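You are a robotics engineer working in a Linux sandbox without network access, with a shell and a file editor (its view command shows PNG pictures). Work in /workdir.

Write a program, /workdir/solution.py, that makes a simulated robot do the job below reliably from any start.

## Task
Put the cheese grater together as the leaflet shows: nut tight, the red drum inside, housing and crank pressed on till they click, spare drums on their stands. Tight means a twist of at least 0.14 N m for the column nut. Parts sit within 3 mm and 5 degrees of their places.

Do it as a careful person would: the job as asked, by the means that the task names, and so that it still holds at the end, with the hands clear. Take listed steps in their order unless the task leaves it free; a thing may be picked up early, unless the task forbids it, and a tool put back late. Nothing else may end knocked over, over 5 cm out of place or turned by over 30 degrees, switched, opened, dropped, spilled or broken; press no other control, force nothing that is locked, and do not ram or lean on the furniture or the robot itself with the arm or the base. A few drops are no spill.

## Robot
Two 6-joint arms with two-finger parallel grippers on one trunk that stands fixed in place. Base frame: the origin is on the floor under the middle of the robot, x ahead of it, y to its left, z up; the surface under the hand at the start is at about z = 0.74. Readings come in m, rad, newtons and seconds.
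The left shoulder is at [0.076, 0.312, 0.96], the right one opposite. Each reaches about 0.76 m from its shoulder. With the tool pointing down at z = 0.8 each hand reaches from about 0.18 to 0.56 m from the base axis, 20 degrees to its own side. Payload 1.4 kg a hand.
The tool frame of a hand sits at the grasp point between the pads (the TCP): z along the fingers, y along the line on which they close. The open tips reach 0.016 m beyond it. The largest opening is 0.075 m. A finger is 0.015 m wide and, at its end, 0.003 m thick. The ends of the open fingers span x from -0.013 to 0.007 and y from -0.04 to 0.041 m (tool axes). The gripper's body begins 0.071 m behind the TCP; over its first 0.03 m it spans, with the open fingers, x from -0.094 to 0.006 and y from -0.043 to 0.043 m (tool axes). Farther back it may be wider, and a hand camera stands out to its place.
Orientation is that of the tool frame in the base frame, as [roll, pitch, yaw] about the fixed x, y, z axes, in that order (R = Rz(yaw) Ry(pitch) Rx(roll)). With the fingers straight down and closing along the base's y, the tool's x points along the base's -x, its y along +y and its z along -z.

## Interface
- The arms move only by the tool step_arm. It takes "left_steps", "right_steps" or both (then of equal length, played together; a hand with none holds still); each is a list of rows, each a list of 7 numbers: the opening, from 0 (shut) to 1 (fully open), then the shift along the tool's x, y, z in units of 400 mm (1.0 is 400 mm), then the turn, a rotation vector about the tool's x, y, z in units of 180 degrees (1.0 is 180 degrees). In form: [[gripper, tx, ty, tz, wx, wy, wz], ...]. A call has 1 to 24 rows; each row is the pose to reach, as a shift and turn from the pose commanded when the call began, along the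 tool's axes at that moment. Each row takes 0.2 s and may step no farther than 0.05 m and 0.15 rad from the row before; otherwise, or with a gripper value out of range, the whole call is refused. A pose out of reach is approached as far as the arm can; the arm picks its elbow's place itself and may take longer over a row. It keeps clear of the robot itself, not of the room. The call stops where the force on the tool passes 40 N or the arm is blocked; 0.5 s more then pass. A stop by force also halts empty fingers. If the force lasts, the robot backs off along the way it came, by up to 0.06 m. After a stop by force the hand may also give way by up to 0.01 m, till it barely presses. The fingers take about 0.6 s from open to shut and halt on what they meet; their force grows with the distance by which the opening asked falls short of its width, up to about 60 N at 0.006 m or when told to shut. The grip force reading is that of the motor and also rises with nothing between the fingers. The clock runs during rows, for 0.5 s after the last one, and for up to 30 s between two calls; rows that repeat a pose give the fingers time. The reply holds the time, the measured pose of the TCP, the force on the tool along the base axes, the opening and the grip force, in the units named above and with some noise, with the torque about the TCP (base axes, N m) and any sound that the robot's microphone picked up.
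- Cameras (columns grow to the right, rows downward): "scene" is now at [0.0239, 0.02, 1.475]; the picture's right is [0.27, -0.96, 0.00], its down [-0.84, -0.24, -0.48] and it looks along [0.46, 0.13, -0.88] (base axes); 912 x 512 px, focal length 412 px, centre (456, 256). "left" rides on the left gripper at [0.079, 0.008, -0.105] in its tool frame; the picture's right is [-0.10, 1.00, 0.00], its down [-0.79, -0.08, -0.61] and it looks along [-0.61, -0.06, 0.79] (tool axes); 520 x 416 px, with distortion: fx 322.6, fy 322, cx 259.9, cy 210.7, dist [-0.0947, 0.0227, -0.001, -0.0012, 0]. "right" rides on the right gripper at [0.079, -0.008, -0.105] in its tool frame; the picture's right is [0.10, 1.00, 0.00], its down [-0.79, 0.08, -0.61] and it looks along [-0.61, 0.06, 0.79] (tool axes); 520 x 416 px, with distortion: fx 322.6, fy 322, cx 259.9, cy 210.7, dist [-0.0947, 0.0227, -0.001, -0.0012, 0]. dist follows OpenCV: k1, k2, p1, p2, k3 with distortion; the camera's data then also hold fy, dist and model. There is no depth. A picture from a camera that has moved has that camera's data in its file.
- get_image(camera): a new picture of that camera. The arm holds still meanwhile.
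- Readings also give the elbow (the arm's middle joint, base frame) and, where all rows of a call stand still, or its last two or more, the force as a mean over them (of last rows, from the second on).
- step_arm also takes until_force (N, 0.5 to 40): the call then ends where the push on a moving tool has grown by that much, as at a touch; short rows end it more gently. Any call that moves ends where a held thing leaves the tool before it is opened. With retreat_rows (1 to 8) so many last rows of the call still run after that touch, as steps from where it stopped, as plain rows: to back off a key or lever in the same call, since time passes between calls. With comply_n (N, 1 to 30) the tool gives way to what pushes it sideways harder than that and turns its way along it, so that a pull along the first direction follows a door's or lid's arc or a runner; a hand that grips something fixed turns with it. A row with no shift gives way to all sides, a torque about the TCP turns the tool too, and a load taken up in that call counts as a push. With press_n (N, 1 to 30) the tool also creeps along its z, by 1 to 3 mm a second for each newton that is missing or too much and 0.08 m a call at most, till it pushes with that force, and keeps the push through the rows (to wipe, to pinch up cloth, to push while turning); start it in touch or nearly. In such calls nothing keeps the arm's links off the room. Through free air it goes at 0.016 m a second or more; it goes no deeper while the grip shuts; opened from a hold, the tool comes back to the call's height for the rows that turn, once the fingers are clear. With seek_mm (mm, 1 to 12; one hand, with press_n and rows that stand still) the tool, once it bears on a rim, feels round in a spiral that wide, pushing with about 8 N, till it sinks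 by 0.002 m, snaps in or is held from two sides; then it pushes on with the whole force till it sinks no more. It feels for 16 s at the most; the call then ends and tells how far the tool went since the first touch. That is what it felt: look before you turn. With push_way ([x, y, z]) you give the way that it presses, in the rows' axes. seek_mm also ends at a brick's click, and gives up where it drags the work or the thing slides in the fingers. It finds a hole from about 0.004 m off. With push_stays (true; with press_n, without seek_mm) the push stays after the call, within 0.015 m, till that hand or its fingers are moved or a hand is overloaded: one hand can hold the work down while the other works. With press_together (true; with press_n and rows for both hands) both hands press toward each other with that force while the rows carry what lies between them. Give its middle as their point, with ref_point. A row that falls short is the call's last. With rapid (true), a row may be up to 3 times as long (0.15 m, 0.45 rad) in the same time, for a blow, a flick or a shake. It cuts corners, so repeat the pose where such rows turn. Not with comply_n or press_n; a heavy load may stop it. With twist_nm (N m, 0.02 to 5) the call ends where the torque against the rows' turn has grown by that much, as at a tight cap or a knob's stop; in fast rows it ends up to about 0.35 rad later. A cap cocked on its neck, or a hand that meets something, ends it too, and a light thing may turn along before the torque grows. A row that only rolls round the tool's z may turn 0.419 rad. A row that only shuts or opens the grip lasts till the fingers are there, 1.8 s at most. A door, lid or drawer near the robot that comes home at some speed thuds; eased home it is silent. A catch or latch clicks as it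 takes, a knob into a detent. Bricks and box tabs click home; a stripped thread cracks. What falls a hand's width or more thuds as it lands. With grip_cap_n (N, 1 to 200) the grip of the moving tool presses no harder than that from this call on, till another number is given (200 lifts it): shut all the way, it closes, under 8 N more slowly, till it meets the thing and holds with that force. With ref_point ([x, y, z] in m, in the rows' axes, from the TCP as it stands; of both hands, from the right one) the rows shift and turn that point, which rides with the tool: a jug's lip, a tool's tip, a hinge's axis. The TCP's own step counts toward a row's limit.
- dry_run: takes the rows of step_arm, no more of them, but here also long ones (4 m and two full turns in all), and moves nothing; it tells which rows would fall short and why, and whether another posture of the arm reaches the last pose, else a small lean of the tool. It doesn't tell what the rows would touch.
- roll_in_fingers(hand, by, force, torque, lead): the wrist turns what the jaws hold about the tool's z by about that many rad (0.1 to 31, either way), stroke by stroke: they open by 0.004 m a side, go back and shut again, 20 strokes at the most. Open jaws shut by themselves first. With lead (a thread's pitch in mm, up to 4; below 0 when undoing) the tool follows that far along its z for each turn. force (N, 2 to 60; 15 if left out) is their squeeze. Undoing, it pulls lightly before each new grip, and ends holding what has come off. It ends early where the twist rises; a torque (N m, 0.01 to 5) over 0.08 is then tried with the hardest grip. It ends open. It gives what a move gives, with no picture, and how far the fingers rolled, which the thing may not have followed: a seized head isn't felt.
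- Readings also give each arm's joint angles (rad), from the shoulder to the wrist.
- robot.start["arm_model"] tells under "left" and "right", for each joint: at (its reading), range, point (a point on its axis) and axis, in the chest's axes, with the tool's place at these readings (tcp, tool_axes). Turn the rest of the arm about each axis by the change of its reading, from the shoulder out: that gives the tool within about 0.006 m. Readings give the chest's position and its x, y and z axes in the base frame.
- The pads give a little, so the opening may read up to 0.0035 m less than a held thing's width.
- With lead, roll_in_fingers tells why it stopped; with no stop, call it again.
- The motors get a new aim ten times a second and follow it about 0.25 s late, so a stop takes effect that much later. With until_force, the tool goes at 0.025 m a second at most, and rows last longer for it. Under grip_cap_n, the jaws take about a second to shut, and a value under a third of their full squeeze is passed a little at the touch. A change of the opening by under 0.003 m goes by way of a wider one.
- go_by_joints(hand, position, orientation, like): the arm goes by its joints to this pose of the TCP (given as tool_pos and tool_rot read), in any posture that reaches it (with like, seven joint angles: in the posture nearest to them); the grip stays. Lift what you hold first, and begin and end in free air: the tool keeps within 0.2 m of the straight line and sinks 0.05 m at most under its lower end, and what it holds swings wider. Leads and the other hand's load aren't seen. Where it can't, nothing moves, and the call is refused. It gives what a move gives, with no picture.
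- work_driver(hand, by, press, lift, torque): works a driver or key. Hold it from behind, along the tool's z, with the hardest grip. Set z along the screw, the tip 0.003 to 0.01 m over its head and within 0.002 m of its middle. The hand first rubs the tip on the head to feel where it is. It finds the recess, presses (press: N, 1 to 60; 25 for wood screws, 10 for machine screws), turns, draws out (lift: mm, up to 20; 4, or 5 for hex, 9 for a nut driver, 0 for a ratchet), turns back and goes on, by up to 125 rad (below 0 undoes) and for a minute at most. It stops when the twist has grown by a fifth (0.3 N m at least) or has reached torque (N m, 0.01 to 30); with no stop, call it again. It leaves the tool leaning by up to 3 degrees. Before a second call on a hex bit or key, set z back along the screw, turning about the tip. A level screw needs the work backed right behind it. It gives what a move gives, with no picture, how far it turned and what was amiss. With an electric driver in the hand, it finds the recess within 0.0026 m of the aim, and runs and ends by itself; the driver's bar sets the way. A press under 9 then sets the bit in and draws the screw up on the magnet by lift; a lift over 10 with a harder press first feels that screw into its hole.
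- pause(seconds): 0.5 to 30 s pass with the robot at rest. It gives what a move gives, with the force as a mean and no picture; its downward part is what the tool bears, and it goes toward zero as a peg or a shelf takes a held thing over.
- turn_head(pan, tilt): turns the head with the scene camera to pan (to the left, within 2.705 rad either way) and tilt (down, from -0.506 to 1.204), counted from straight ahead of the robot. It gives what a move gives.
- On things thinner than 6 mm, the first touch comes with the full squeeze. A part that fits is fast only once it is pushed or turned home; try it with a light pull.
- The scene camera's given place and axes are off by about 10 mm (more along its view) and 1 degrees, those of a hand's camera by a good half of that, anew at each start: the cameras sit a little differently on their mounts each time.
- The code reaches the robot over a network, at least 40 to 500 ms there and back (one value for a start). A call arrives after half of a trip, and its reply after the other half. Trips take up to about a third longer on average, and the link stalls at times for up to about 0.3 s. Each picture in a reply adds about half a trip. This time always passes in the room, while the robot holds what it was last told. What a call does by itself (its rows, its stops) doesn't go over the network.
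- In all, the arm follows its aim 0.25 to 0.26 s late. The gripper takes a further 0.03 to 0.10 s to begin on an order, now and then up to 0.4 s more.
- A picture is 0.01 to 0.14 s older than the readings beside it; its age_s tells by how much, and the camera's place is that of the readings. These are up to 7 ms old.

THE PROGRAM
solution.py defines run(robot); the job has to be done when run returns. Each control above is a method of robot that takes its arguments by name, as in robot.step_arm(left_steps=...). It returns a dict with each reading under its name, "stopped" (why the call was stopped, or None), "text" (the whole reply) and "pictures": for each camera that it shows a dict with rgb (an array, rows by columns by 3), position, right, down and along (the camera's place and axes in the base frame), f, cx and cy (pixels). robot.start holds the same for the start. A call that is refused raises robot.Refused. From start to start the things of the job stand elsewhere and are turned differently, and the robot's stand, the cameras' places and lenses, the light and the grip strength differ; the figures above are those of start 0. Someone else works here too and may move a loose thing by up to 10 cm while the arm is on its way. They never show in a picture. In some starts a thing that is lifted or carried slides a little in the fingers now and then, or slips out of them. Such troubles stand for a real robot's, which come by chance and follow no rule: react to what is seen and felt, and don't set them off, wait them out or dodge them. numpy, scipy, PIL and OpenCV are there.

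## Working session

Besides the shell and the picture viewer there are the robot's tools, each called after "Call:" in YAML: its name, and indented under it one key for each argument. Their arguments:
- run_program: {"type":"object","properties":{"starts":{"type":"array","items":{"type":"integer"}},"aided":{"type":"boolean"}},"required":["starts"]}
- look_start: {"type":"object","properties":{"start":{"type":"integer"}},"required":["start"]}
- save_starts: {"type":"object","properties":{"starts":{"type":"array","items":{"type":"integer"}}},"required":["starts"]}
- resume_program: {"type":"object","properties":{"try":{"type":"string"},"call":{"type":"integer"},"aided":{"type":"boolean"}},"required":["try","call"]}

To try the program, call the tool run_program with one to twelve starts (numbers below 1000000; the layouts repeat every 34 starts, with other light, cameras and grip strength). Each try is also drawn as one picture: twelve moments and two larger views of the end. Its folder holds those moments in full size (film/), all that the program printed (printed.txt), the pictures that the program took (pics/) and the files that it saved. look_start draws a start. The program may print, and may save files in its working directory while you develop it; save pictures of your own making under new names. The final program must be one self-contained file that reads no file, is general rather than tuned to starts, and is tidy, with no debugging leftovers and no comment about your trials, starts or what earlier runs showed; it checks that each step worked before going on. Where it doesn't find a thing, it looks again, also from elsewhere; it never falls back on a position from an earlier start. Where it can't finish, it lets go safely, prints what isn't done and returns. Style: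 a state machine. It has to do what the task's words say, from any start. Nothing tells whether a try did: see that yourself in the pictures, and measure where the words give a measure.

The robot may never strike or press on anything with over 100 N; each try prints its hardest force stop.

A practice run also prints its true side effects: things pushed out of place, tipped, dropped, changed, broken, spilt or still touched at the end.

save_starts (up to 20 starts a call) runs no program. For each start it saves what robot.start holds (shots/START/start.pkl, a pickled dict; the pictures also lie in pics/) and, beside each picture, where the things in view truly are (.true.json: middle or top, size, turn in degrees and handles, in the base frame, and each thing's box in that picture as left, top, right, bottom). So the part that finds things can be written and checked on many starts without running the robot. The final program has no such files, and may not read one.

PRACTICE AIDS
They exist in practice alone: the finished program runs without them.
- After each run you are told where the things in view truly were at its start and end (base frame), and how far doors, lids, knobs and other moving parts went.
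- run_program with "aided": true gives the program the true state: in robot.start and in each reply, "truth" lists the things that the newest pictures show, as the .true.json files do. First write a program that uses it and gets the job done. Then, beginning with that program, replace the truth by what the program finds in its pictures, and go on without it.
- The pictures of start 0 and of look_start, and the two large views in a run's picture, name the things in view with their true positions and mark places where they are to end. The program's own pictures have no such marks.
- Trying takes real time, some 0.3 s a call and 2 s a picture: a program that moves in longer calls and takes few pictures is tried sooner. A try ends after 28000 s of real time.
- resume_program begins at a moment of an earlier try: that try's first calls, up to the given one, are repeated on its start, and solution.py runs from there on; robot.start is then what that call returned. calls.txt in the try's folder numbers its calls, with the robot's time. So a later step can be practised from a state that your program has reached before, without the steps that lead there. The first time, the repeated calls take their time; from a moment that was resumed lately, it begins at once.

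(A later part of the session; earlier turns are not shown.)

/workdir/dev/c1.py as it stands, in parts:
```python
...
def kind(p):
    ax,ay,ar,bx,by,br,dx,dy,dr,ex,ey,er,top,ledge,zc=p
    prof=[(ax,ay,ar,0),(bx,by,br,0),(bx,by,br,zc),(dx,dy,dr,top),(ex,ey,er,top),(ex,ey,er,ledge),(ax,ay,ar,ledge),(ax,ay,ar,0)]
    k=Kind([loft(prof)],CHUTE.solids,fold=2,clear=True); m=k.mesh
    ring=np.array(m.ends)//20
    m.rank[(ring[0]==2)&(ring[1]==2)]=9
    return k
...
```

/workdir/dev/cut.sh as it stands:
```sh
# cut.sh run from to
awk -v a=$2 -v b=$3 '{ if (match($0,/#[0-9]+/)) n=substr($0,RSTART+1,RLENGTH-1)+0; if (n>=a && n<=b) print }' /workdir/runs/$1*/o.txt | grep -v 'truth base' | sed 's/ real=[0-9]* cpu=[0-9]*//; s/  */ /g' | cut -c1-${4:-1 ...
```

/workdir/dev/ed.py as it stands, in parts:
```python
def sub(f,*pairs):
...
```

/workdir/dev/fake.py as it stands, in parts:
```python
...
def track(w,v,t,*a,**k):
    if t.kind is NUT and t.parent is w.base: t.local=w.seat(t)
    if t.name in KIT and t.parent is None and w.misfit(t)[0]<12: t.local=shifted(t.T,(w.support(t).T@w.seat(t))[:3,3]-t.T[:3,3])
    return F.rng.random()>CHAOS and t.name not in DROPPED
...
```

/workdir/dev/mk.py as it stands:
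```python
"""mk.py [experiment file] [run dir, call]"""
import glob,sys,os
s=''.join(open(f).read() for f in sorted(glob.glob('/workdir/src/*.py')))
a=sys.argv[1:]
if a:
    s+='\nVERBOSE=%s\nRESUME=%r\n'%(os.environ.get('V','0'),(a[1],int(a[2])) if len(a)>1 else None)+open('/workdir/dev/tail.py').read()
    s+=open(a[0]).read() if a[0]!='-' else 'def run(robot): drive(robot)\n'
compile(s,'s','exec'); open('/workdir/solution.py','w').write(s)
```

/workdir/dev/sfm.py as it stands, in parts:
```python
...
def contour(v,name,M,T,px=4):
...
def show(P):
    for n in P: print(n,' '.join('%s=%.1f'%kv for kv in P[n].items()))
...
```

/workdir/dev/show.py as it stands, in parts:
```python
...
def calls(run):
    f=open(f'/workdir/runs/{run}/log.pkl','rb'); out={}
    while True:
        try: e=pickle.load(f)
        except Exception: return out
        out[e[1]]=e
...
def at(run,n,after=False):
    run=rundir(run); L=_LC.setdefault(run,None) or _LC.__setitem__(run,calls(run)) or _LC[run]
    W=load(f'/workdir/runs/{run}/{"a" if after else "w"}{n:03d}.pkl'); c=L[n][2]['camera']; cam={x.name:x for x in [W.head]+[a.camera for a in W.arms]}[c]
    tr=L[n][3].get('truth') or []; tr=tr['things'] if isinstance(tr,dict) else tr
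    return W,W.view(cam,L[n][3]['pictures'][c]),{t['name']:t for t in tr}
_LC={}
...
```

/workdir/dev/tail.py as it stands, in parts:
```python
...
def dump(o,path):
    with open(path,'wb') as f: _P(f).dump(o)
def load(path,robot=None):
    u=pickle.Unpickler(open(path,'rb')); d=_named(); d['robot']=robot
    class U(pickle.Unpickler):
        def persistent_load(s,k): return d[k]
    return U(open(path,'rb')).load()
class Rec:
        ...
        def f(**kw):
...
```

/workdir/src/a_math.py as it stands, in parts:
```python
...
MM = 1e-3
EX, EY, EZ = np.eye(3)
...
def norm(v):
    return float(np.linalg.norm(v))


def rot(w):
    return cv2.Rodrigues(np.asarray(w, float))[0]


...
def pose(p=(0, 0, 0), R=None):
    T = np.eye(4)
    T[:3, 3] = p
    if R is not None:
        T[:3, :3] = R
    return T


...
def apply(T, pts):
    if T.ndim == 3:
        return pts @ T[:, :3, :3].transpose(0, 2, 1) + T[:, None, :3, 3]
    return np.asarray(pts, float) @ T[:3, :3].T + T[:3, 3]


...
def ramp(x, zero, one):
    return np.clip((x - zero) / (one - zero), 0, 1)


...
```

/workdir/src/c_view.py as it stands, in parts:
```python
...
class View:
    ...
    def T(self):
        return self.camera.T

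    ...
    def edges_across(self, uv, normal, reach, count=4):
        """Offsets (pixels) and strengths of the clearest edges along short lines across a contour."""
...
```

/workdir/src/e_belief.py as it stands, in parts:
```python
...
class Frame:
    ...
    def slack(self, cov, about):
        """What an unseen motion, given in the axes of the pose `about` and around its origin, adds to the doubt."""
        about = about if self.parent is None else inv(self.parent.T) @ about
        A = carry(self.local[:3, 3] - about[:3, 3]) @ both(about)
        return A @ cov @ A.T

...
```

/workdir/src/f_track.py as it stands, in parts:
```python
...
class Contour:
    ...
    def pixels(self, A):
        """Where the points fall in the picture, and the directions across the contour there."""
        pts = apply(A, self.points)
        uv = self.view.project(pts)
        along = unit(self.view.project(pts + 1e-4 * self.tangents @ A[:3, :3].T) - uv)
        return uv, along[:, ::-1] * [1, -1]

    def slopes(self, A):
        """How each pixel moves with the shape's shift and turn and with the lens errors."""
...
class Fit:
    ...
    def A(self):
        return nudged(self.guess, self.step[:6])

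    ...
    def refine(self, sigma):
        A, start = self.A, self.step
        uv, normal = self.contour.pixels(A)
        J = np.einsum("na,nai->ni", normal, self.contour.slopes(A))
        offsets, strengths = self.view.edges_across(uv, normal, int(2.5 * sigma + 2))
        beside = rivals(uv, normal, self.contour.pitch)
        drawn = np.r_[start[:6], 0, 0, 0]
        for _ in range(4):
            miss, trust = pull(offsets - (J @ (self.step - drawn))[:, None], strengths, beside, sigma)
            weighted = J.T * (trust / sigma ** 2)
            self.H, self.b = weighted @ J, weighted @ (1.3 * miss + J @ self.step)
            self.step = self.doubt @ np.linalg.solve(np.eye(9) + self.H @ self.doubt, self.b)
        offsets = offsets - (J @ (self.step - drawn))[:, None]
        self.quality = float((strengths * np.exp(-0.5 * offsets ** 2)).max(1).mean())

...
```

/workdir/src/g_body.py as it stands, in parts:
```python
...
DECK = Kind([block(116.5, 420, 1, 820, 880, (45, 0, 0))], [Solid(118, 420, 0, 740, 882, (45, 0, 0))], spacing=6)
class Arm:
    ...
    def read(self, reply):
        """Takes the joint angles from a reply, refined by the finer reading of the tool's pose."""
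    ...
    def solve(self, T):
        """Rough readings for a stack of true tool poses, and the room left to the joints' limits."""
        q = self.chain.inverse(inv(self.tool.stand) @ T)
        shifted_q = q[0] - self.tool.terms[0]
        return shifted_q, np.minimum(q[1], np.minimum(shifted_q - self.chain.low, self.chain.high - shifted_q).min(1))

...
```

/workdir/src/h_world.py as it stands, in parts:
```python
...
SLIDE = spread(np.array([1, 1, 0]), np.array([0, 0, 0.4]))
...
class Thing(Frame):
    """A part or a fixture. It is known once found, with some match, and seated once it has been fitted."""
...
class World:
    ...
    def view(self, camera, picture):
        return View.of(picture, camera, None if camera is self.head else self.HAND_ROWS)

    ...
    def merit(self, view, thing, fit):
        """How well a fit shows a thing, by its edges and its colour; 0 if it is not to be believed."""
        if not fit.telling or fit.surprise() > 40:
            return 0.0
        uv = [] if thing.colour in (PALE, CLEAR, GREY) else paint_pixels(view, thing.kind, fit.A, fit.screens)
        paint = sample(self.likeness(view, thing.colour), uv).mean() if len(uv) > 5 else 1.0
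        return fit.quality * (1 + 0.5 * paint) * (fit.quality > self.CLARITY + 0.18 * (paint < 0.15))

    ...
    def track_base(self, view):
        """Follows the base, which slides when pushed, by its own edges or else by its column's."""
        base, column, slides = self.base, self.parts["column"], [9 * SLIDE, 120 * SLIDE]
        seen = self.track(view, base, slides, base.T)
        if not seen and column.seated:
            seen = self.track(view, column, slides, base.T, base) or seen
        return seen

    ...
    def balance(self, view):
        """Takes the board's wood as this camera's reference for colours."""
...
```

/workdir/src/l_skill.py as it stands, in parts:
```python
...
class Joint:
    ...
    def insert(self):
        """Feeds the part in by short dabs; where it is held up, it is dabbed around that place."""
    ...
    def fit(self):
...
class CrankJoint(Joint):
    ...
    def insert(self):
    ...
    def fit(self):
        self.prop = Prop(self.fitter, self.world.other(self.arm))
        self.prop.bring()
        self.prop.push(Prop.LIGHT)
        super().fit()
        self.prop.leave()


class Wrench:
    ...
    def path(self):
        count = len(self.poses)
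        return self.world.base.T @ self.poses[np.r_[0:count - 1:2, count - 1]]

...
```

```bash
cd /workdir; bash dev/cut.sh 035_start104 396 426 | grep -v "pic \|board"; grep -n "def track\|def trk\|World.track" dev/tail.py; sed -n 1,200p dev/tail.py | wc -c
```

```text
 shaft vote 0.048 28.3
 shaft vote 0.066 -28.0
 crank True q0.75 n227 s0 d[ 0. -0. 0. 0.1 -0.1 -0.1] err [ 0. -0.4 -0. ] tilt 88.4/90
 find crank True 1.22 err [ 0. -0.4 -0. ] tilt 88.4/90
== #401 t=773 real=913 mem=188,cpu=99 plan crank
 plan right tilt 2 at [24. 11. 18.2] w 0.0055 seat True cost 3.7
== #401 t=773 real=913 mem=188,cpu=100 pick crank
 crank True q0.83 n188 s1 d[ 0.2 -0.5 0.7 -0.9 -0.4 0.4] err [ 0.1 -0. -0.5] tilt 88.4/90
== #405 t=780 real=917 mem=188,cpu=100 carry crank
 crank True q0.77 n146 s10 d[-0. 0.1 -1.7 1.1 -0.4 -1.4] err [-0.2 0.1 1.1] tilt 87.5/89
 crank True q0.75 n146 s4 d[ 0.1 0.3 -0.9 0.9 -0.3 -0.1] err [-0.6 0.6 0.4] tilt 90.0/91
== #409 t=786 real=925 mem=188,cpu=101 fit crank
 crank True q0.78 n146 s3 d[ 0.1 0.1 -0.2 0.4 -0.3 -0.1] err [-1.4 1.1 0. ] tilt 89.7/90
 > to 12 #417 h 12.9 [ -0.1 -12.9 0.7] [ 0.2 0.1 -0.1] F [-2.3, -1.8, 1.2] w 0.0054 P [ 1.7 1.4 -0.9] [-4.5, 2.1, -0.7]
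 > push 3 roll 0 #418 h 3.8 [-2.5 -3.8 0.3] [ 0.4 -0.4 2. ] F [0.7, -3.0, 0.1] w 0.0054 P [ 0.3 0.4 -0.1] [4.1, 3.9, -1.0]
 #419 NOTE None ['heard: snap']
 > push 6 roll 0 #419 h -1.6 [-1.8 1.6 0.3] [-0.1 -0. 1.1] F [-1.4, -5.8, 1.0] w 0.0054 P [-2.1 -0.7 1.3] [5.6, 5.7, 0.6]
 > push 0 roll 0 #420 h 0.7 [-0.5 -0.7 -0.9] [-0.3 0.2 -0.6] F [-2.1, -1.3, 2.4] w 0.0054 P [0.6 2. 0.9] [2.0, 1.7, 0.8]
== #424 t=808 real=953 mem=188,cpu=103 verify crank
 crank True q0.70 n291 s11 d[ 1.3 0.2 -0.5 14. -1.6 -0.1] err [-1.1 0.6 0.6] tilt 89.5/90
 misfit 1.7 mm 3.4 deg in base [ 95.6 -33.4 131.9]
 truth crank [0.517, -0.013, 0.911] 21.0 90
== #425 t=808 real=955 mem=188,cpu=104 choose crank
== #426 t=808 real=958 mem=188,cpu=105 inspect chute
45:    tr,fit,find,settle=World.track,World.fit,World.find,Driver.settle
84:    World.track,World.fit,World.find,Driver.settle=tr2,fit2,find2,settle2
6088
```

```bash
cd /workdir; cat dev/show.py; cat dev/t44.py
```

```text
"""show.py run n n n : pictures with the belief (as of the next saved state) drawn in"""
exec(open('/workdir/dev/lib.py').read()); VERBOSE=0; exec(open('/workdir/dev/tail.py').read())
def calls(run):
    f=open(f'/workdir/runs/{run}/log.pkl','rb'); out={}
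    while True:
        try: e=pickle.load(f)
        except Exception: return out
        out[e[1]]=e
def rundir(r): return os.path.basename(sorted(glob.glob(f'/workdir/runs/{r}*'))[0])
def world_at(run,n,after=False):
    if not after: return load(f'/workdir/runs/{run}/w{n:03d}.pkl')
    fs=sorted((int(os.path.basename(f)[1:-4])+(.5 if '/s' in f[-10:] else 0),f) for f in glob.glob(f'/workdir/runs/{run}/[sw][0-9]*.pkl'))
    f=([f for k,f in fs if k>n] or [fs[-1][1]])[0]; o=load(f); return o if isinstance(o,World) else o[0].world
if __name__=='__main__' and len(sys.argv)>2 and sys.argv[0].endswith('show.py'):
    run=rundir(sys.argv[1]); L=calls(run); ims=[]
    for a in sys.argv[2:]:
        raw=a.endswith('r'); n=int(a.rstrip('r')); c=L[n][2]['camera']; p=L[n][3]['pictures'][c]
        f=f'/workdir/runs/{run}/a{n:03d}.pkl'; W=load(f) if os.path.exists(f) else world_at(run,n)
        cam={x.name:x for x in [W.head]+[a.camera for a in W.arms]}[c]; v=W.view(cam,p)
        im=draw(W,v,1.7 if len(sys.argv)>3 else 2.4,things=[W.leaflet] if raw else None)
        if c=='scene' and len(sys.argv)>3: im=im[150:721,333:1217]
        ims.append(im)
    grid(ims,min(2,len(ims)))
def at(run,n,after=False):
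    run=rundir(run); L=_LC.setdefault(run,None) or _LC.__setitem__(run,calls(run)) or _LC[run]
    W=load(f'/workdir/runs/{run}/{"a" if after else "w"}{n:03d}.pkl'); c=L[n][2]['camera']; cam={x.name:x for x in [W.head]+[a.camera for a in W.arms]}[c]
    tr=L[n][3].get('truth') or []; tr=tr['things'] if isinstance(tr,dict) else tr
    return W,W.view(cam,L[n][3]['pictures'][c]),{t['name']:t for t in tr}
_LC={}
def zoom(W,v,p,r=60,sc=6,things=None,gamma=.6):
    im=draw(W,v,sc,things,gamma); im=cv2.copyMakeBorder(im,r*sc,r*sc,r*sc,r*sc,0); u=np.clip(v.pixel(p),0,v.size-1).astype(int)*sc
    return im[u[1]:u[1]+2*r*sc,u[0]:u[0]+2*r*sc]
def offset(run,n,W):
    L=_LC[rundir(run)]
    for k in sorted(L,key=lambda k:abs(k-n)):
        tr=L[k][3].get('truth') or []; tr=tr['things'] if isinstance(tr,dict) else tr
        for t in tr:
            if t['name']=='grater base' and L[k][0]=='get_image': return apply(W.base.T,[0,0,.016])-t['centre']
"""in-hand hypotheses vs truth"""
import sys; A=sys.argv[1:]; sys.argv=['x']
exec(open('/workdir/dev/show.py').read())
out=[]
for r in sorted(x for g in A[0].split(',') for x in glob.glob(f'/workdir/runs/{g}*'))[int(A[1])::2]:
    run=os.path.basename(r); _LC.clear(); L=_LC[run]=calls(run)
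    for n in L:
        if L[n][0]!='get_image' or L[n][2]['camera']=='scene' or not os.path.exists(f'{r}/a{n:03d}.pkl'): continue
        W=load(f'{r}/w{n:03d}.pkl'); i=HANDS.index(L[n][2]['camera']); arm=W.arms[i]; p=arm.load
        if p is None or not arm.holding: continue
        tr=L[n][3].get('truth') or []; tr=tr['things'] if isinstance(tr,dict) else tr; e={t['name']:t for t in tr}.get(TN[p.name])
        if not e: continue
        if not hasattr(W,'deck'): W.deck=Thing(W.belief,'deck',DECK)
        Wa=load(f'{r}/a{n:03d}.pkl'); arm.camera.cast=Wa.arms[i].camera.cast; v=W.view(arm.camera,L[n][3]['pictures'][arm.hand])
        true=apply(inv(Wa.arms[i].camera.T),e['centre']+offset(run,n,Wa))
        slips=[spread(s*np.array([1,.1,1]),s*np.array([.1,1.2,.1])) for s in (.5,3,8)]; p.loosen(slips[0],arm.tool.T); rows=[]
        for s in [0*slips[0]]+slips[1:]:
            f,J=W.fit(v,p,p,p.slack(s,arm.tool.T))
            if not f.visible: break
            H,b=f.evidence(); step=f.doubt@np.linalg.solve(np.eye(9)+H@f.doubt,b); P=nudged(f.guess,step[:6])
            rows.append(dict(q=f.quality,m=W.merit(v,p,f),s=f.surprise(),n=f.contour.count,d=(apply(P,p.kind.mesh.middle)-apply(f.guess,p.kind.mesh.middle))*1e3,r=norm(step[3:6])/DEG,e=(apply(P,p.kind.mesh.middle)-true)*1e3,t=np.arccos((Wa.arms[i].camera.T@P)[2,2])/DEG-e['tilt']))
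        if len(rows)==3: out.append((run,n,p.name,rows))
pickle.dump(out,open(f'/tmp/inhand{A[1]}.pkl','wb'))
```

```bash
cd /workdir; sed -n 40,86p dev/tail.py
```

```text
                notes=[l for l in r['text'].split('\n') if l and not l.startswith(('left_','right_','chest','head','clock','right joints','left joints','stop'))]
                if notes or r['stopped']: say('  #%d NOTE'%s.n,r['stopped'],notes)
            return r
        return f
def _hook(rec):
    tr,fit,find,settle=World.track,World.fit,World.find,Driver.settle
    def fit2(w,v,t,m,sl):
        r=fit(w,v,t,m,sl)
        if not sl.any(): _G['_FS']=[]
        _G['_FS'].append(((w.merit(v,t,r[0]) or r[0].quality-2)-.075*len(_G['_FS']),r[0])); _G['_FIT']=max(_G['_FS'],key=lambda p:p[0])[1]
        return r
    def terr(t):
        e=rec.truth.get(_TN.get(t.name)); return '' if e is None else 'err %s tilt %.1f/%d'%((t.middle-e['centre'])*1e3,np.arccos(np.clip(t.T[2,2],-1,1))/DEG,e['tilt'])
    def tr2(w,v,t,*a,**k):
        r=tr(w,v,t,*a,**k); f=_G['_FIT']
        if r is not None and (r is False or VERBOSE or t is rec.job.part): say('     %s %s q%.2f n%d s%.0f d%s %s'%(t.name,r,f.quality,f.contour.count,f.surprise(),np.r_[f.step[:3]*1e3,f.step[3:6]/DEG],terr(t)))
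        return r
    def find2(w,v,t,*a,**k):
        r=find(w,v,t,*a,**k); say('     find',t.name,r,'%.2f'%t.match,terr(t) if r else ''); return r
    def settle2(d,arm,T,*a,**k):
        n=rec.n; r=settle(d,arm,T,*a,**k); g=gap(arm.tool.T,T)
        if VERBOSE: say('  settle',rec.n-n,g[:3]*1e3,g[3:]/DEG,'drag',arm.drag.ravel()*1e3)
        return r
    adv,twist,height,glide=Joint.advance,Wrench.stroke,Wrench.stands_proud,Joint.push
    def adv2(j,*a,**k): adv(j,*a,**k); st(j,'to %.0f'%(a[0]*1e3))
    def twist2(w,*a):
        r=twist(w,*a); say('   twist %.2f'%r); return r
    def height2(w):
        r=height(w); say('   height %.1f'%w.world.misfit(w.nut)[0],r); tru('nut'); return r
    def glide2(j,f,r=0.):
        glide(j,f,r); st(j,'push %.0f roll %.0f'%(f[-1],np.ravel(r)[-1]/DEG))
    Joint.advance,Wrench.stroke,Wrench.stands_proud,Joint.push=adv2,twist2,height2,glide2
    rub=Joint.rub
    def rub2(j): rub(j); st(j,'rub')
    Joint.rub=rub2
    ih=Job.is_home
    def ih2(job):
        p=job.part; say('   misfit %.1f mm %.1f deg'%job.world.misfit(p),'in base',(inv(job.world.base.T)@p.T)[:3,3]*1e3); tru(p.name,'base'); return ih(job)
    Job.is_home=ih2
    sv=World.shaft_vote
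    def sv2(w,v):
        z=sv(w,v); say('   shaft vote %.3f %.1f'%(abs(z),np.angle(z)/6/DEG)); return z
    World.shaft_vote=sv2
    _G['print']=lambda *a: say('PRINT',*a)
    World.track,World.fit,World.find,Driver.settle=tr2,fit2,find2,settle2
def drive(robot,stop=None):
    rec=Rec(robot,RESUME[1] if RESUME else 0); _hook(rec); _G['REC']=rec
```

```bash
cd /workdir; sed -n 1,62p src/d_kit.py; grep -n "def put" -B3 -A45 src/e_belief.py | head -90
```

```text
# ----------------------------------------------------------------------------
# The kit: shapes in mm, each in its own axes with z up from its underside
# ----------------------------------------------------------------------------

TABLE = 0.74
ALONG_X = rot(EY * np.pi / 2)
ON_X, ON_Y, ANY = (0, 180), (90, 270), range(0, 360, 15)


class Grip:
    """A place for the pads, the headings of the line on which they close, and the width there.

    depth is how far from the fingertips the place lies; headings count about the z of `axes`.
    A grip that is not `firm` serves to move a part on the board, but not to fit it.
    """

    def __init__(self, at, headings, width, depth, cost=0.0, axes=None, firm=True):
        self.T, self.headings, self.firm = pose(np.array(at) * MM, axes), headings, firm
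        self.width, self.depth, self.cost = width * MM, depth * MM, cost

    def hand(self, heading, lean, flip):
        R = rot(EZ * (heading - 90) * DEG) @ rot(EY * (180 - lean) * DEG) @ rot(EZ * np.pi * flip)
        return self.T @ pose(R=R) @ pose([0.2 * self.depth, 0, self.depth - 16 * MM])


class Kind:
    """A shape: its mesh, its solids, its symmetry about z and the ways it can lie.

    fold is 0 for a round shape. A rest is the direction, in the shape's axes, that points down.
    The wider the spacing of its edge points, the less exact a mesh is taken to be.
    """

    def __init__(self, surfaces, solids, fold=1, rests=(), grips=(), spacing=1.5, unpainted=(0, 0), lean_step=10):
        self.mesh, self.roughness = Mesh(surfaces, spacing * MM), max(1.0, spacing / 1.5)
        pts, normals = self.mesh.skin(700)
        painted = (pts[:, 2] <= unpainted[0] * MM) | (pts[:, 2] >= unpainted[1] * MM)
        self.paint = pts[painted][:260], normals[painted][:260]
        self.solids, self.fold, self.grips, self.lean_step = solids, fold, grips, lean_step
        self.hull = np.vstack([solid.samples() for solid in solids])
        self.rests = [frame_z(-unit(down)).T for down in rests]

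    def ways_to_lie(self, step=20):
        """Every rest, turned about the vertical in steps as far as that makes a difference."""
        for R in self.rests:
            sweep = {0: 1, 1: 360, 2: 180}[self.fold] if abs(R[2, 2]) > 0.99 else 360
            yield from (rot(EZ * yaw * DEG) @ R for yaw in range(0, sweep, step))

    def laid(self, R, xy, floor):
        """The pose, turned by R, that has its middle over xy and its lowest point on the floor."""
        return pose([*(xy[:2] - (R @ self.mesh.middle)[:2]), floor - (self.mesh.vertices @ R[2]).min()], R)


def stand_at(x):
    return lathe([(22.3, 14), (22, 14), (22, 20.4), (18.9, 23.5), (0, 23.5)], (x, 44.3, 0))


BOARD = Kind(
    [block(430, 165, 1, 0, 12), block(430, 5.8, 1, 12, 35.3, (0, 159, 0))],
    [Solid(430, 165, 0, 0, 12), Solid(430, 6, 0, 0, 38, (0, 159, 0))],
    rests=[-EZ], spacing=3.5)
72-        self.parent = parent
73-        self.belief.redefine(self.slot, J, 0)
74-
75:    def put(self, parent, local, cov):
76-        self.parent, self.local = parent, local
77-        self.belief.redefine(self.slot, 0 * self.belief.rows(self.slot), cov)
78-
79-    def slack(self, cov, about):
80-        """What an unseen motion, given in the axes of the pose `about` and around its origin, adds to the doubt."""
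81-        about = about if self.parent is None else inv(self.parent.T) @ about
82-        A = carry(self.local[:3, 3] - about[:3, 3]) @ both(about)
83-        return A @ cov @ A.T
84-
85-    def loosen(self, cov, about):
86-        self.belief.cov[self.slot, self.slot] += self.slack(cov, about)
87-
88-
89-class Lens:
90-    """The errors, in pixels, of a camera's stated focal length and centre."""
91-
92-    def __init__(self, belief):
93-        self.error = np.zeros(3)
94-        belief.enrol(self, np.eye(3))
95-
96-    def correct(self, step):
97-        self.error = self.error + step
98-
99-
100-class Camera(Frame):
101-    """A camera's place on its mount, its lens, and the colour that the board has in its pictures."""
102-
103-    def __init__(self, belief, name, parent, local, cov):
104-        super().__init__(belief, parent, local, cov)
105-        self.name, self.lens, self.cast = name, Lens(belief), np.array([5.0, 0.27, 0.49])
106-
107-
108-class Tool(Frame):
109-    """Where a hand truly is, given the motor readings: joint zeros, sag, play and the stand."""
110-
111-    ZERO = np.array([14, 14, 14, 35, 30, 35]) * 1e-3
112-    SAG, SAG_DOUBT = np.array([[0, 1, 1.5, 4, 4, 4], [0, 1, 1.5, 4, 4, 4]]) * 1e-3
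113-    PLAY, PLAY_DOUBT = np.array([[0, 1, 1, 2, 2, 2], [0, 1, 1, 2, 2, 2]]) * 1e-3
114-    WOBBLE = np.array([1.0, 0.7, 0.7, 1.5, 2.0, 2.0]) * 1e-3
115-
116-    def __init__(self, belief, chain, q):
117-        self.belief, self.chain, self.q = belief, chain, q
118-        self.terms = np.array([np.zeros(6), self.SAG, self.PLAY, np.zeros(6)])
119-        self.foot = pose(chain.points[0])
120-        doubts = np.r_[self.ZERO, self.SAG_DOUBT, self.PLAY_DOUBT, self.WOBBLE]
```

```bash
cd /workdir; cat > dev/t46.py <<'EOF'
"""base presence stats: normal vs displaced"""
import sys; A=sys.argv[1:]; sys.argv=['x']
exec(open('/workdir/dev/show.py').read())
out=[]; rng=np.random.default_rng(int(A[1]))
def iso(f):
    uv,nm=f.contour.pixels(f.A); o,s=f.view.edges_across(uv,nm,4); m=(s*np.exp(-.5*o**2)).max(1)
    J=np.einsum("na,nai->ni",nm,f.contour.slopes(f.A))[:,:3]@f.A[:3,:2]
    return np.linalg.eigvals(np.linalg.solve(J.T@J,(J.T*m)@J)).real.min()
def go(W,v):
    fs=[W.fit(v,W.base,W.base,W.base.slack(s,W.base.T))[0] for s in (0*SLIDE,9*SLIDE,120*SLIDE)]
    if not fs[0].telling: return None
    ms=[W.merit(v,W.base,f) for f in fs]; f=fs[int(np.argmax(np.array(ms)-.075*np.arange(3)))]
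    b0=W.base.middle; seen=W.track_base(v); W.track(v,W.board); W.balance(v)
    return dict(seen=seen,q=f.quality,n=f.contour.count,iso=iso(f) if f.visible else 0,moved=norm(W.base.middle-b0)*1e3,parts={p.name:W.track(v,p) for p in W.parts.values() if p.seated},mid=W.base.middle)
for r in sorted(x for g in A[0].split(',') for x in glob.glob(f'/workdir/runs/{g}*'))[int(A[1])::2]:
    run=os.path.basename(r); _LC.clear(); L=_LC[run]=calls(run)
    for n in L:
        if L[n][0]!='get_image' or not os.path.exists(f'{r}/a{n:03d}.pkl') or n<30: continue
        if L[n][2]['camera']!='scene' and rng.random()>.5: continue
        rows=[]
        for k in range(3):
            W,v,tr=at(run,n)
            if not hasattr(W,'deck'): W.deck=Thing(W.belief,'deck',DECK)
            for t in W.things+list(W.parts.values()): t.__dict__.setdefault('match',1.)
            true=W.base.middle
            if k:
                a=rng.uniform(0,6.3) if k==1 else rng.choice([0,np.pi])+rng.normal(0,.08); d=rng.uniform(.02,.1)*np.array([np.cos(a),np.sin(a),0])
                W.base.local=W.base.local@pose(d,rot(EZ*rng.normal(0,.05)))
            e=go(W,v)
            if e: e['err']=norm(e.pop('mid')-true)*1e3
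            rows.append(e)
        out.append((run,n,L[n][2]['camera'],rows))
pickle.dump(out,open(f'/tmp/basep{A[1]}.pkl','wb'))
EOF
python3 dev/mk.py - >/dev/null; export OMP_NUM_THREADS=1; (timeout 560 python3 dev/t46.py 035 0 & timeout 560 python3 dev/t46.py 035 1; wait) 2>&1 | tail; ls -la /tmp/basep*
```

```text
-rw-r--r-- 1 agent agent 64753 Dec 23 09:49 /tmp/basep0.pkl
-rw-r--r-- 1 agent agent 71219 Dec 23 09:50 /tmp/basep1.pkl
```

```bash
cd /workdir; cat > dev/t47.py <<'EOF'
import pickle,numpy as np
np.set_printoptions(precision=2,suppress=True,linewidth=200)
D=sum([pickle.load(open(f'/tmp/basep{k}.pkl','rb')) for k in (0,1)],[]); print(len(D))
D=[d for d in D if not(d[0].endswith('104') and 436<d[1]<461)]
def vote(e): v=list(e['parts'].values()); return v.count(False)-v.count(True)
for cam in ('scene','hand'):
    S=[d for d in D if (d[2]=='scene')==(cam=='scene')]
    N=[d[3][0] for d in S if d[3][0]]; print(cam,len(S),'telling',len(N),'seen',sum(bool(e['seen']) for e in N))
    P=[0,1,5,25,50,75,95,100]
    print(' normal q',np.percentile([e['q'] for e in N],P),'iso',np.percentile([e['iso'] for e in N],P),'votes',np.unique([vote(e) for e in N],return_counts=True))
    for k in (1,2):
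        E=[d[3][k] for d in S if d[3][k]]; F=[e for e in E if e['seen'] and e['err']>6]
        print(' disp',k,len(E),'flagged',sum(not e['seen'] for e in E),'followed',sum(bool(e['seen']) and e['err']<=6 for e in E),'fooled',len(F))
        if F: print('   q',np.percentile([e['q'] for e in F],P),'iso',np.percentile([e['iso'] for e in F],P),'votes',np.unique([vote(e) for e in F],return_counts=True))
EOF
python3 dev/t47.py
```

```text
490
scene 94 telling 87 seen 87
 normal q [0.68 0.68 0.69 0.74 0.76 0.77 0.79 0.81] iso [0.6  0.61 0.66 0.71 0.73 0.75 0.78 0.8 ] votes (array([-9, -8, -7, -6, -5, -4, -3, -2, -1,  0]), array([ 4,  4,  6,  3,  4, 15, 27, 10, 13,  1]))
 disp 1 88 flagged 31 followed 35 fooled 22
   q [0.12 0.13 0.13 0.2  0.3  0.43 0.47 0.56] iso [0.07 0.08 0.08 0.14 0.27 0.39 0.43 0.54] votes (array([-1,  0,  1,  2,  3,  4,  5,  6]), array([2, 2, 4, 3, 3, 4, 1, 3]))
 disp 2 83 flagged 24 followed 35 fooled 24
   q [0.18 0.19 0.22 0.33 0.44 0.45 0.53 0.65] iso [0.1  0.11 0.14 0.29 0.35 0.38 0.49 0.59] votes (array([0, 1, 2, 3, 4, 6, 7, 9]), array([4, 8, 5, 1, 2, 2, 1, 1]))
hand 390 telling 277 seen 277
 normal q [0.42 0.52 0.57 0.64 0.69 0.75 0.81 0.87] iso [0.25 0.41 0.48 0.55 0.62 0.68 0.79 0.85] votes (array([-8, -6, -5, -4, -3, -2, -1,  0,  2]), array([  1,   6,  15,  24,  32,  41, 100,  57,   1]))
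 disp 1 270 flagged 162 followed 54 fooled 54
   q [0.09 0.1  0.14 0.26 0.42 0.47 0.55 0.78] iso [0.05 0.05 0.08 0.15 0.23 0.36 0.51 0.67] votes (array([-4, -1,  0,  1,  2,  3,  4,  5]), array([ 1, 14, 13, 14,  1,  5,  5,  1]))
 disp 2 262 flagged 173 followed 45 fooled 44
   q [0.08 0.08 0.21 0.41 0.45 0.51 0.58 0.62] iso [0.03 0.04 0.06 0.2  0.31 0.4  0.51 0.6 ] votes (array([-3, -2, -1,  0,  1,  2,  3,  4,  5]), array([ 1,  2,  8, 10, 13,  6,  2,  1,  1]))
```

```bash
cd /workdir; cat > /tmp/e.py <<'EOF'
import sys; sys.path.insert(0,'/workdir/dev')
from ed import sub
sub('h','''    def track(self, view, thing, motions=(), about=None, mover=None):''','''    def track(self, view, thing, motions=(), about=None, mover=None, least=0.0):''',
'''        True: seen; False: not there; None: out of sight.''','''        True: seen, with more than the least merit; False: not there; None: out of sight.''',
'''        if not merits.any():
            return False if fits[0][0].telling else None
        best = np.argmax(merits - 0.075 * np.arange(len(fits)))
''','''        if merits.max() <= least:
            return False if fits[0][0].telling else None
        middles = np.array([apply(fit.A, thing.kind.mesh.middle) for fit, _ in fits])
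        jumps = ramp(np.linalg.norm(middles - middles[0], axis=1), 3 * MM, 6 * MM)
        best = np.argmax(np.where(merits > least, merits - 0.075 * np.arange(len(fits)) - 0.12 * jumps, -np.inf))
''',
('    def track_base(self, view):','    def track_fitted'),'''    def track_base(self, view, least=0.0):
        """Follows the base, which slides when pushed, by its own edges or else by those of what is built on it."""
        built = [part for part in (self.parts["column"], self.parts["housing"]) if part.seated]
        verdicts = (self.track(view, thing, [9 * SLIDE, 120 * SLIDE], self.base.T, self.base, least)
                    for thing in (self.base, *built))
        return next((seen for seen in verdicts if seen is not None), None)

''')
EOF
python3 /tmp/e.py; cat dev/ed.py; grep -n "def track_base" -A9 src/h_world.py
cat > dev/t46.py <<'EOF'
"""base presence stats: normal vs displaced"""
import sys; A=sys.argv[1:]; sys.argv=['x']
exec(open('/workdir/dev/show.py').read())
out=[]; rng=np.random.default_rng(int(A[1]))
def go(W,v,true):
    R={}
    for t in [W.base]+[p for p in (W.parts['column'],W.parts['housing']) if p.seated]:
        fs=[W.fit(v,t,W.base,W.base.slack(s,W.base.T))[0] for s in (0*SLIDE,9*SLIDE,120*SLIDE)]
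        ms=[W.merit(v,t,f) for f in fs]; f=fs[int(np.argmax(np.array(ms)-.075*np.arange(3)))]
        R[t.name]=dict(tell=fs[0].telling,m=max(ms),n=f.contour.count,err=norm(apply(v.T@f.A,t.kind.mesh.middle)-true[t.name])*1e3)
    return R
for r in sorted(x for g in A[0].split(',') for x in glob.glob(f'/workdir/runs/{g}*'))[int(A[1])::2]:
    run=os.path.basename(r); _LC.clear(); L=_LC[run]=calls(run)
    for n in L:
        if L[n][0]!='get_image' or not os.path.exists(f'{r}/a{n:03d}.pkl') or n<30: continue
        if L[n][2]['camera']!='scene' and rng.random()>.45: continue
        rows=[]
        for k in range(2):
            W,v,tr=at(run,n)
            if not hasattr(W,'deck'): W.deck=Thing(W.belief,'deck',DECK)
            true={t.name:t.middle for t in W.things}
            if k:
                a=rng.uniform(0,6.3) if rng.random()<.6 else rng.choice([0,np.pi])+rng.normal(0,.08); d=rng.uniform(.02,.1)*np.array([np.cos(a),np.sin(a),0])
                W.base.local=W.base.local@pose(d,rot(EZ*rng.normal(0,.05)))
            rows.append(go(W,v,true))
        out.append((run,n,L[n][2]['camera'],rows))
pickle.dump(out,open(f'/tmp/basep{A[1]}.pkl','wb'))
EOF
python3 dev/mk.py - >/dev/null; export OMP_NUM_THREADS=1; (timeout 570 python3 dev/t46.py 034 0 & timeout 570 python3 dev/t46.py 034 1; wait) 2>&1 | tail; ls -la /tmp/basep*
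```

```text
def sub(f,*pairs):
    f=f if '/' in f else __import__('glob').glob(f'/workdir/src/{f}_*.py')[0]
    s=open(f).read()
    for a,b in zip(pairs[::2],pairs[1::2]):
        if isinstance(a,tuple):
            i=s.index(a[0]); j=s.index(a[1],i+1) if a[1] else len(s); s=s[:i]+b+s[j:]
        else:
            assert a in s,(f,a)
            s=s.replace(a,b)
    open(f,'w').write(s)
209:    def track_base(self, view, least=0.0):
210-        """Follows the base, which slides when pushed, by its own edges or else by those of what is built on it."""
211-        built = [part for part in (self.parts["column"], self.parts["housing"]) if part.seated]
212-        verdicts = (self.track(view, thing, [9 * SLIDE, 120 * SLIDE], self.base.T, self.base, least)
213-                    for thing in (self.base, *built))
214-        return next((seen for seen in verdicts if seen is not None), None)
215-
216-    def track_fitted(self, view, part):
217-        """Follows a part that has been let go of near its seat, into which it may have dropped."""
218-        motions = [spread(3, 3), spread(8, 8)]
-rw-r--r-- 1 agent agent 53077 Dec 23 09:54 /tmp/basep0.pkl
-rw-r--r-- 1 agent agent 57603 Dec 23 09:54 /tmp/basep1.pkl
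```

```bash
cd /workdir; cat > dev/t47.py <<'EOF'
import pickle,numpy as np
np.set_printoptions(precision=2,suppress=True,linewidth=200)
D=sum([pickle.load(open(f'/tmp/basep{k}.pkl','rb')) for k in (0,1)],[]); print(len(D))
P=[0,1,5,25,50,75,95,100]
for cam in ('scene','hand'):
    S=[d for d in D if (d[2]=='scene')==(cam=='scene')]; print(cam,len(S))
    for t in ('base','column','housing'):
        N=[d[3][0][t] for d in S if t in d[3][0] and d[3][0][t]['tell']]
        E=[d[3][1][t] for d in S if t in d[3][1] and d[3][1][t]['tell']]; F=[e['m'] for e in E if e['err']>6 and e['m']]
        U=[d[3][1][t]['m'] for d in S if t in d[3][1] and not d[3][1][t]['tell'] and d[3][1][t]['m'] and d[3][1][t]['err']>6]
        print(' ',t,len(N),np.percentile([e['m'] for e in N],P),'jumps',sum(e['err']>6 and e['m']>0 for e in N),'| fooled',len(F),'of',len(E),np.percentile(F or [0],P[3:]),len(U))
    for order in (('base','column','housing'),('base','housing','column'),('base','housing')):
      for least in (0,.75,.8,.84,.9):
        def v(R):
            for t in order:
                if t in R:
                    if R[t]['m']>least: return 'ok' if R[t]['err']<6 else 'fooled'
                    if R[t]['tell']: return 'flag'
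            return 'none'
        print('   ',order[1:],least,[dict(zip(*[x.tolist() for x in np.unique([v(d[3][k]) for d in S],return_counts=True)])) for k in (0,1)])
EOF
python3 dev/t47.py
```

```text
468
scene 105
  base 102 [0.   0.96 1.05 1.1  1.13 1.15 1.19 1.23] jumps 0 | fooled 13 of 102 [0.66 0.67 0.73 0.78 0.78] 1
  column 98 [0.   0.85 0.94 1.06 1.16 1.2  1.25 1.3 ] jumps 1 | fooled 40 of 97 [0.67 0.73 0.82 0.91 1.07] 0
  housing 56 [0.95 0.98 1.   1.09 1.14 1.2  1.25 1.35] jumps 0 | fooled 19 of 53 [0.65 0.71 0.82 0.86 0.98] 1
    ('column', 'housing') 0 [{'flag': 1, 'none': 3, 'ok': 101}, {'flag': 52, 'fooled': 14, 'none': 2, 'ok': 37}]
    ('column', 'housing') 0.75 [{'flag': 1, 'none': 3, 'ok': 101}, {'flag': 64, 'fooled': 2, 'none': 2, 'ok': 37}]
    ('column', 'housing') 0.8 [{'flag': 1, 'none': 3, 'ok': 101}, {'flag': 66, 'none': 2, 'ok': 37}]
    ('column', 'housing') 0.84 [{'flag': 1, 'none': 3, 'ok': 101}, {'flag': 67, 'none': 2, 'ok': 36}]
    ('column', 'housing') 0.9 [{'flag': 1, 'none': 3, 'ok': 101}, {'flag': 69, 'none': 2, 'ok': 34}]
    ('housing', 'column') 0 [{'flag': 1, 'none': 3, 'ok': 101}, {'flag': 52, 'fooled': 14, 'none': 2, 'ok': 37}]
    ('housing', 'column') 0.75 [{'flag': 1, 'none': 3, 'ok': 101}, {'flag': 64, 'fooled': 2, 'none': 2, 'ok': 37}]
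    ('housing', 'column') 0.8 [{'flag': 1, 'none': 3, 'ok': 101}, {'flag': 66, 'none': 2, 'ok': 37}]
    ('housing', 'column') 0.84 [{'flag': 1, 'none': 3, 'ok': 101}, {'flag': 67, 'none': 2, 'ok': 36}]
    ('housing', 'column') 0.9 [{'flag': 1, 'none': 3, 'ok': 101}, {'flag': 69, 'none': 2, 'ok': 34}]
    ('housing',) 0 [{'flag': 1, 'none': 3, 'ok': 101}, {'flag': 52, 'fooled': 14, 'none': 2, 'ok': 37}]
    ('housing',) 0.75 [{'flag': 1, 'none': 3, 'ok': 101}, {'flag': 63, 'fooled': 2, 'none': 3, 'ok': 37}]
    ('housing',) 0.8 [{'flag': 1, 'none': 3, 'ok': 101}, {'flag': 65, 'none': 3, 'ok': 37}]
    ('housing',) 0.84 [{'flag': 1, 'none': 3, 'ok': 101}, {'flag': 66, 'none': 3, 'ok': 36}]
    ('housing',) 0.9 [{'flag': 1, 'none': 3, 'ok': 101}, {'flag': 68, 'none': 3, 'ok': 34}]
hand 363
  base 248 [0.   0.73 0.81 0.94 1.05 1.13 1.22 1.33] jumps 2 | fooled 18 of 253 [0.66 0.75 0.78 0.87 0.9 ] 5
  column 151 [0.   0.4  0.89 1.07 1.12 1.19 1.27 1.43] jumps 0 | fooled 20 of 143 [0.74 0.91 0.98 1.18 1.21] 7
  housing 61 [0.72 0.74 0.81 0.89 0.99 1.09 1.19 1.22] jumps 1 | fooled 10 of 56 [0.7  0.77 0.9  1.   1.02] 6
    ('column', 'housing') 0 [{'flag': 2, 'fooled': 4, 'none': 98, 'ok': 259}, {'flag': 202, 'fooled': 24, 'none': 93, 'ok': 44}]
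    ('column', 'housing') 0.75 [{'flag': 5, 'fooled': 3, 'none': 99, 'ok': 256}, {'flag': 215, 'fooled': 13, 'none': 95, 'ok': 40}]
    ('column', 'housing') 0.8 [{'flag': 14, 'fooled': 2, 'none': 99, 'ok': 248}, {'flag': 221, 'fooled': 7, 'none': 97, 'ok': 38}]
    ('column', 'housing') 0.84 [{'flag': 25, 'fooled': 1, 'none': 99, 'ok': 238}, {'flag': 228, 'fooled': 3, 'none': 98, 'ok': 34}]
    ('column', 'housing') 0.9 [{'flag': 53, 'fooled': 1, 'none': 100, 'ok': 209}, {'flag': 239, 'fooled': 1, 'none': 98, 'ok': 25}]
    ('housing', 'column') 0 [{'flag': 2, 'fooled': 4, 'none': 98, 'ok': 259}, {'flag': 202, 'fooled': 24, 'none': 93, 'ok': 44}]
    ('housing', 'column') 0.75 [{'flag': 5, 'fooled': 3, 'none': 99, 'ok': 256}, {'flag': 215, 'fooled': 13, 'none': 95, 'ok': 40}]
    ('housing', 'column') 0.8 [{'flag': 14, 'fooled': 2, 'none': 99, 'ok': 248}, {'flag': 221, 'fooled': 7, 'none': 97, 'ok': 38}]
    ('housing', 'column') 0.84 [{'flag': 25, 'fooled': 1, 'none': 99, 'ok': 238}, {'flag': 228, 'fooled': 3, 'none': 98, 'ok': 34}]
    ('housing', 'column') 0.9 [{'flag': 53, 'fooled': 1, 'none': 100, 'ok': 209}, {'flag': 239, 'fooled': 1, 'none': 98, 'ok': 25}]
    ('housing',) 0 [{'flag': 2, 'fooled': 4, 'none': 98, 'ok': 259}, {'flag': 202, 'fooled': 24, 'none': 93, 'ok': 44}]
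    ('housing',) 0.75 [{'flag': 5, 'fooled': 3, 'none': 99, 'ok': 256}, {'flag': 215, 'fooled': 13, 'none': 95, 'ok': 40}]
    ('housing',) 0.8 [{'flag': 14, 'fooled': 2, 'none': 99, 'ok': 248}, {'flag': 221, 'fooled': 7, 'none': 97, 'ok': 38}]
    ('housing',) 0.84 [{'flag': 25, 'fooled': 1, 'none': 99, 'ok': 238}, {'flag': 228, 'fooled': 3, 'none': 98, 'ok': 34}]
    ('housing',) 0.9 [{'flag': 53, 'fooled': 1, 'none': 100, 'ok': 209}, {'flag': 239, 'fooled': 1, 'none': 98, 'ok': 25}]
```

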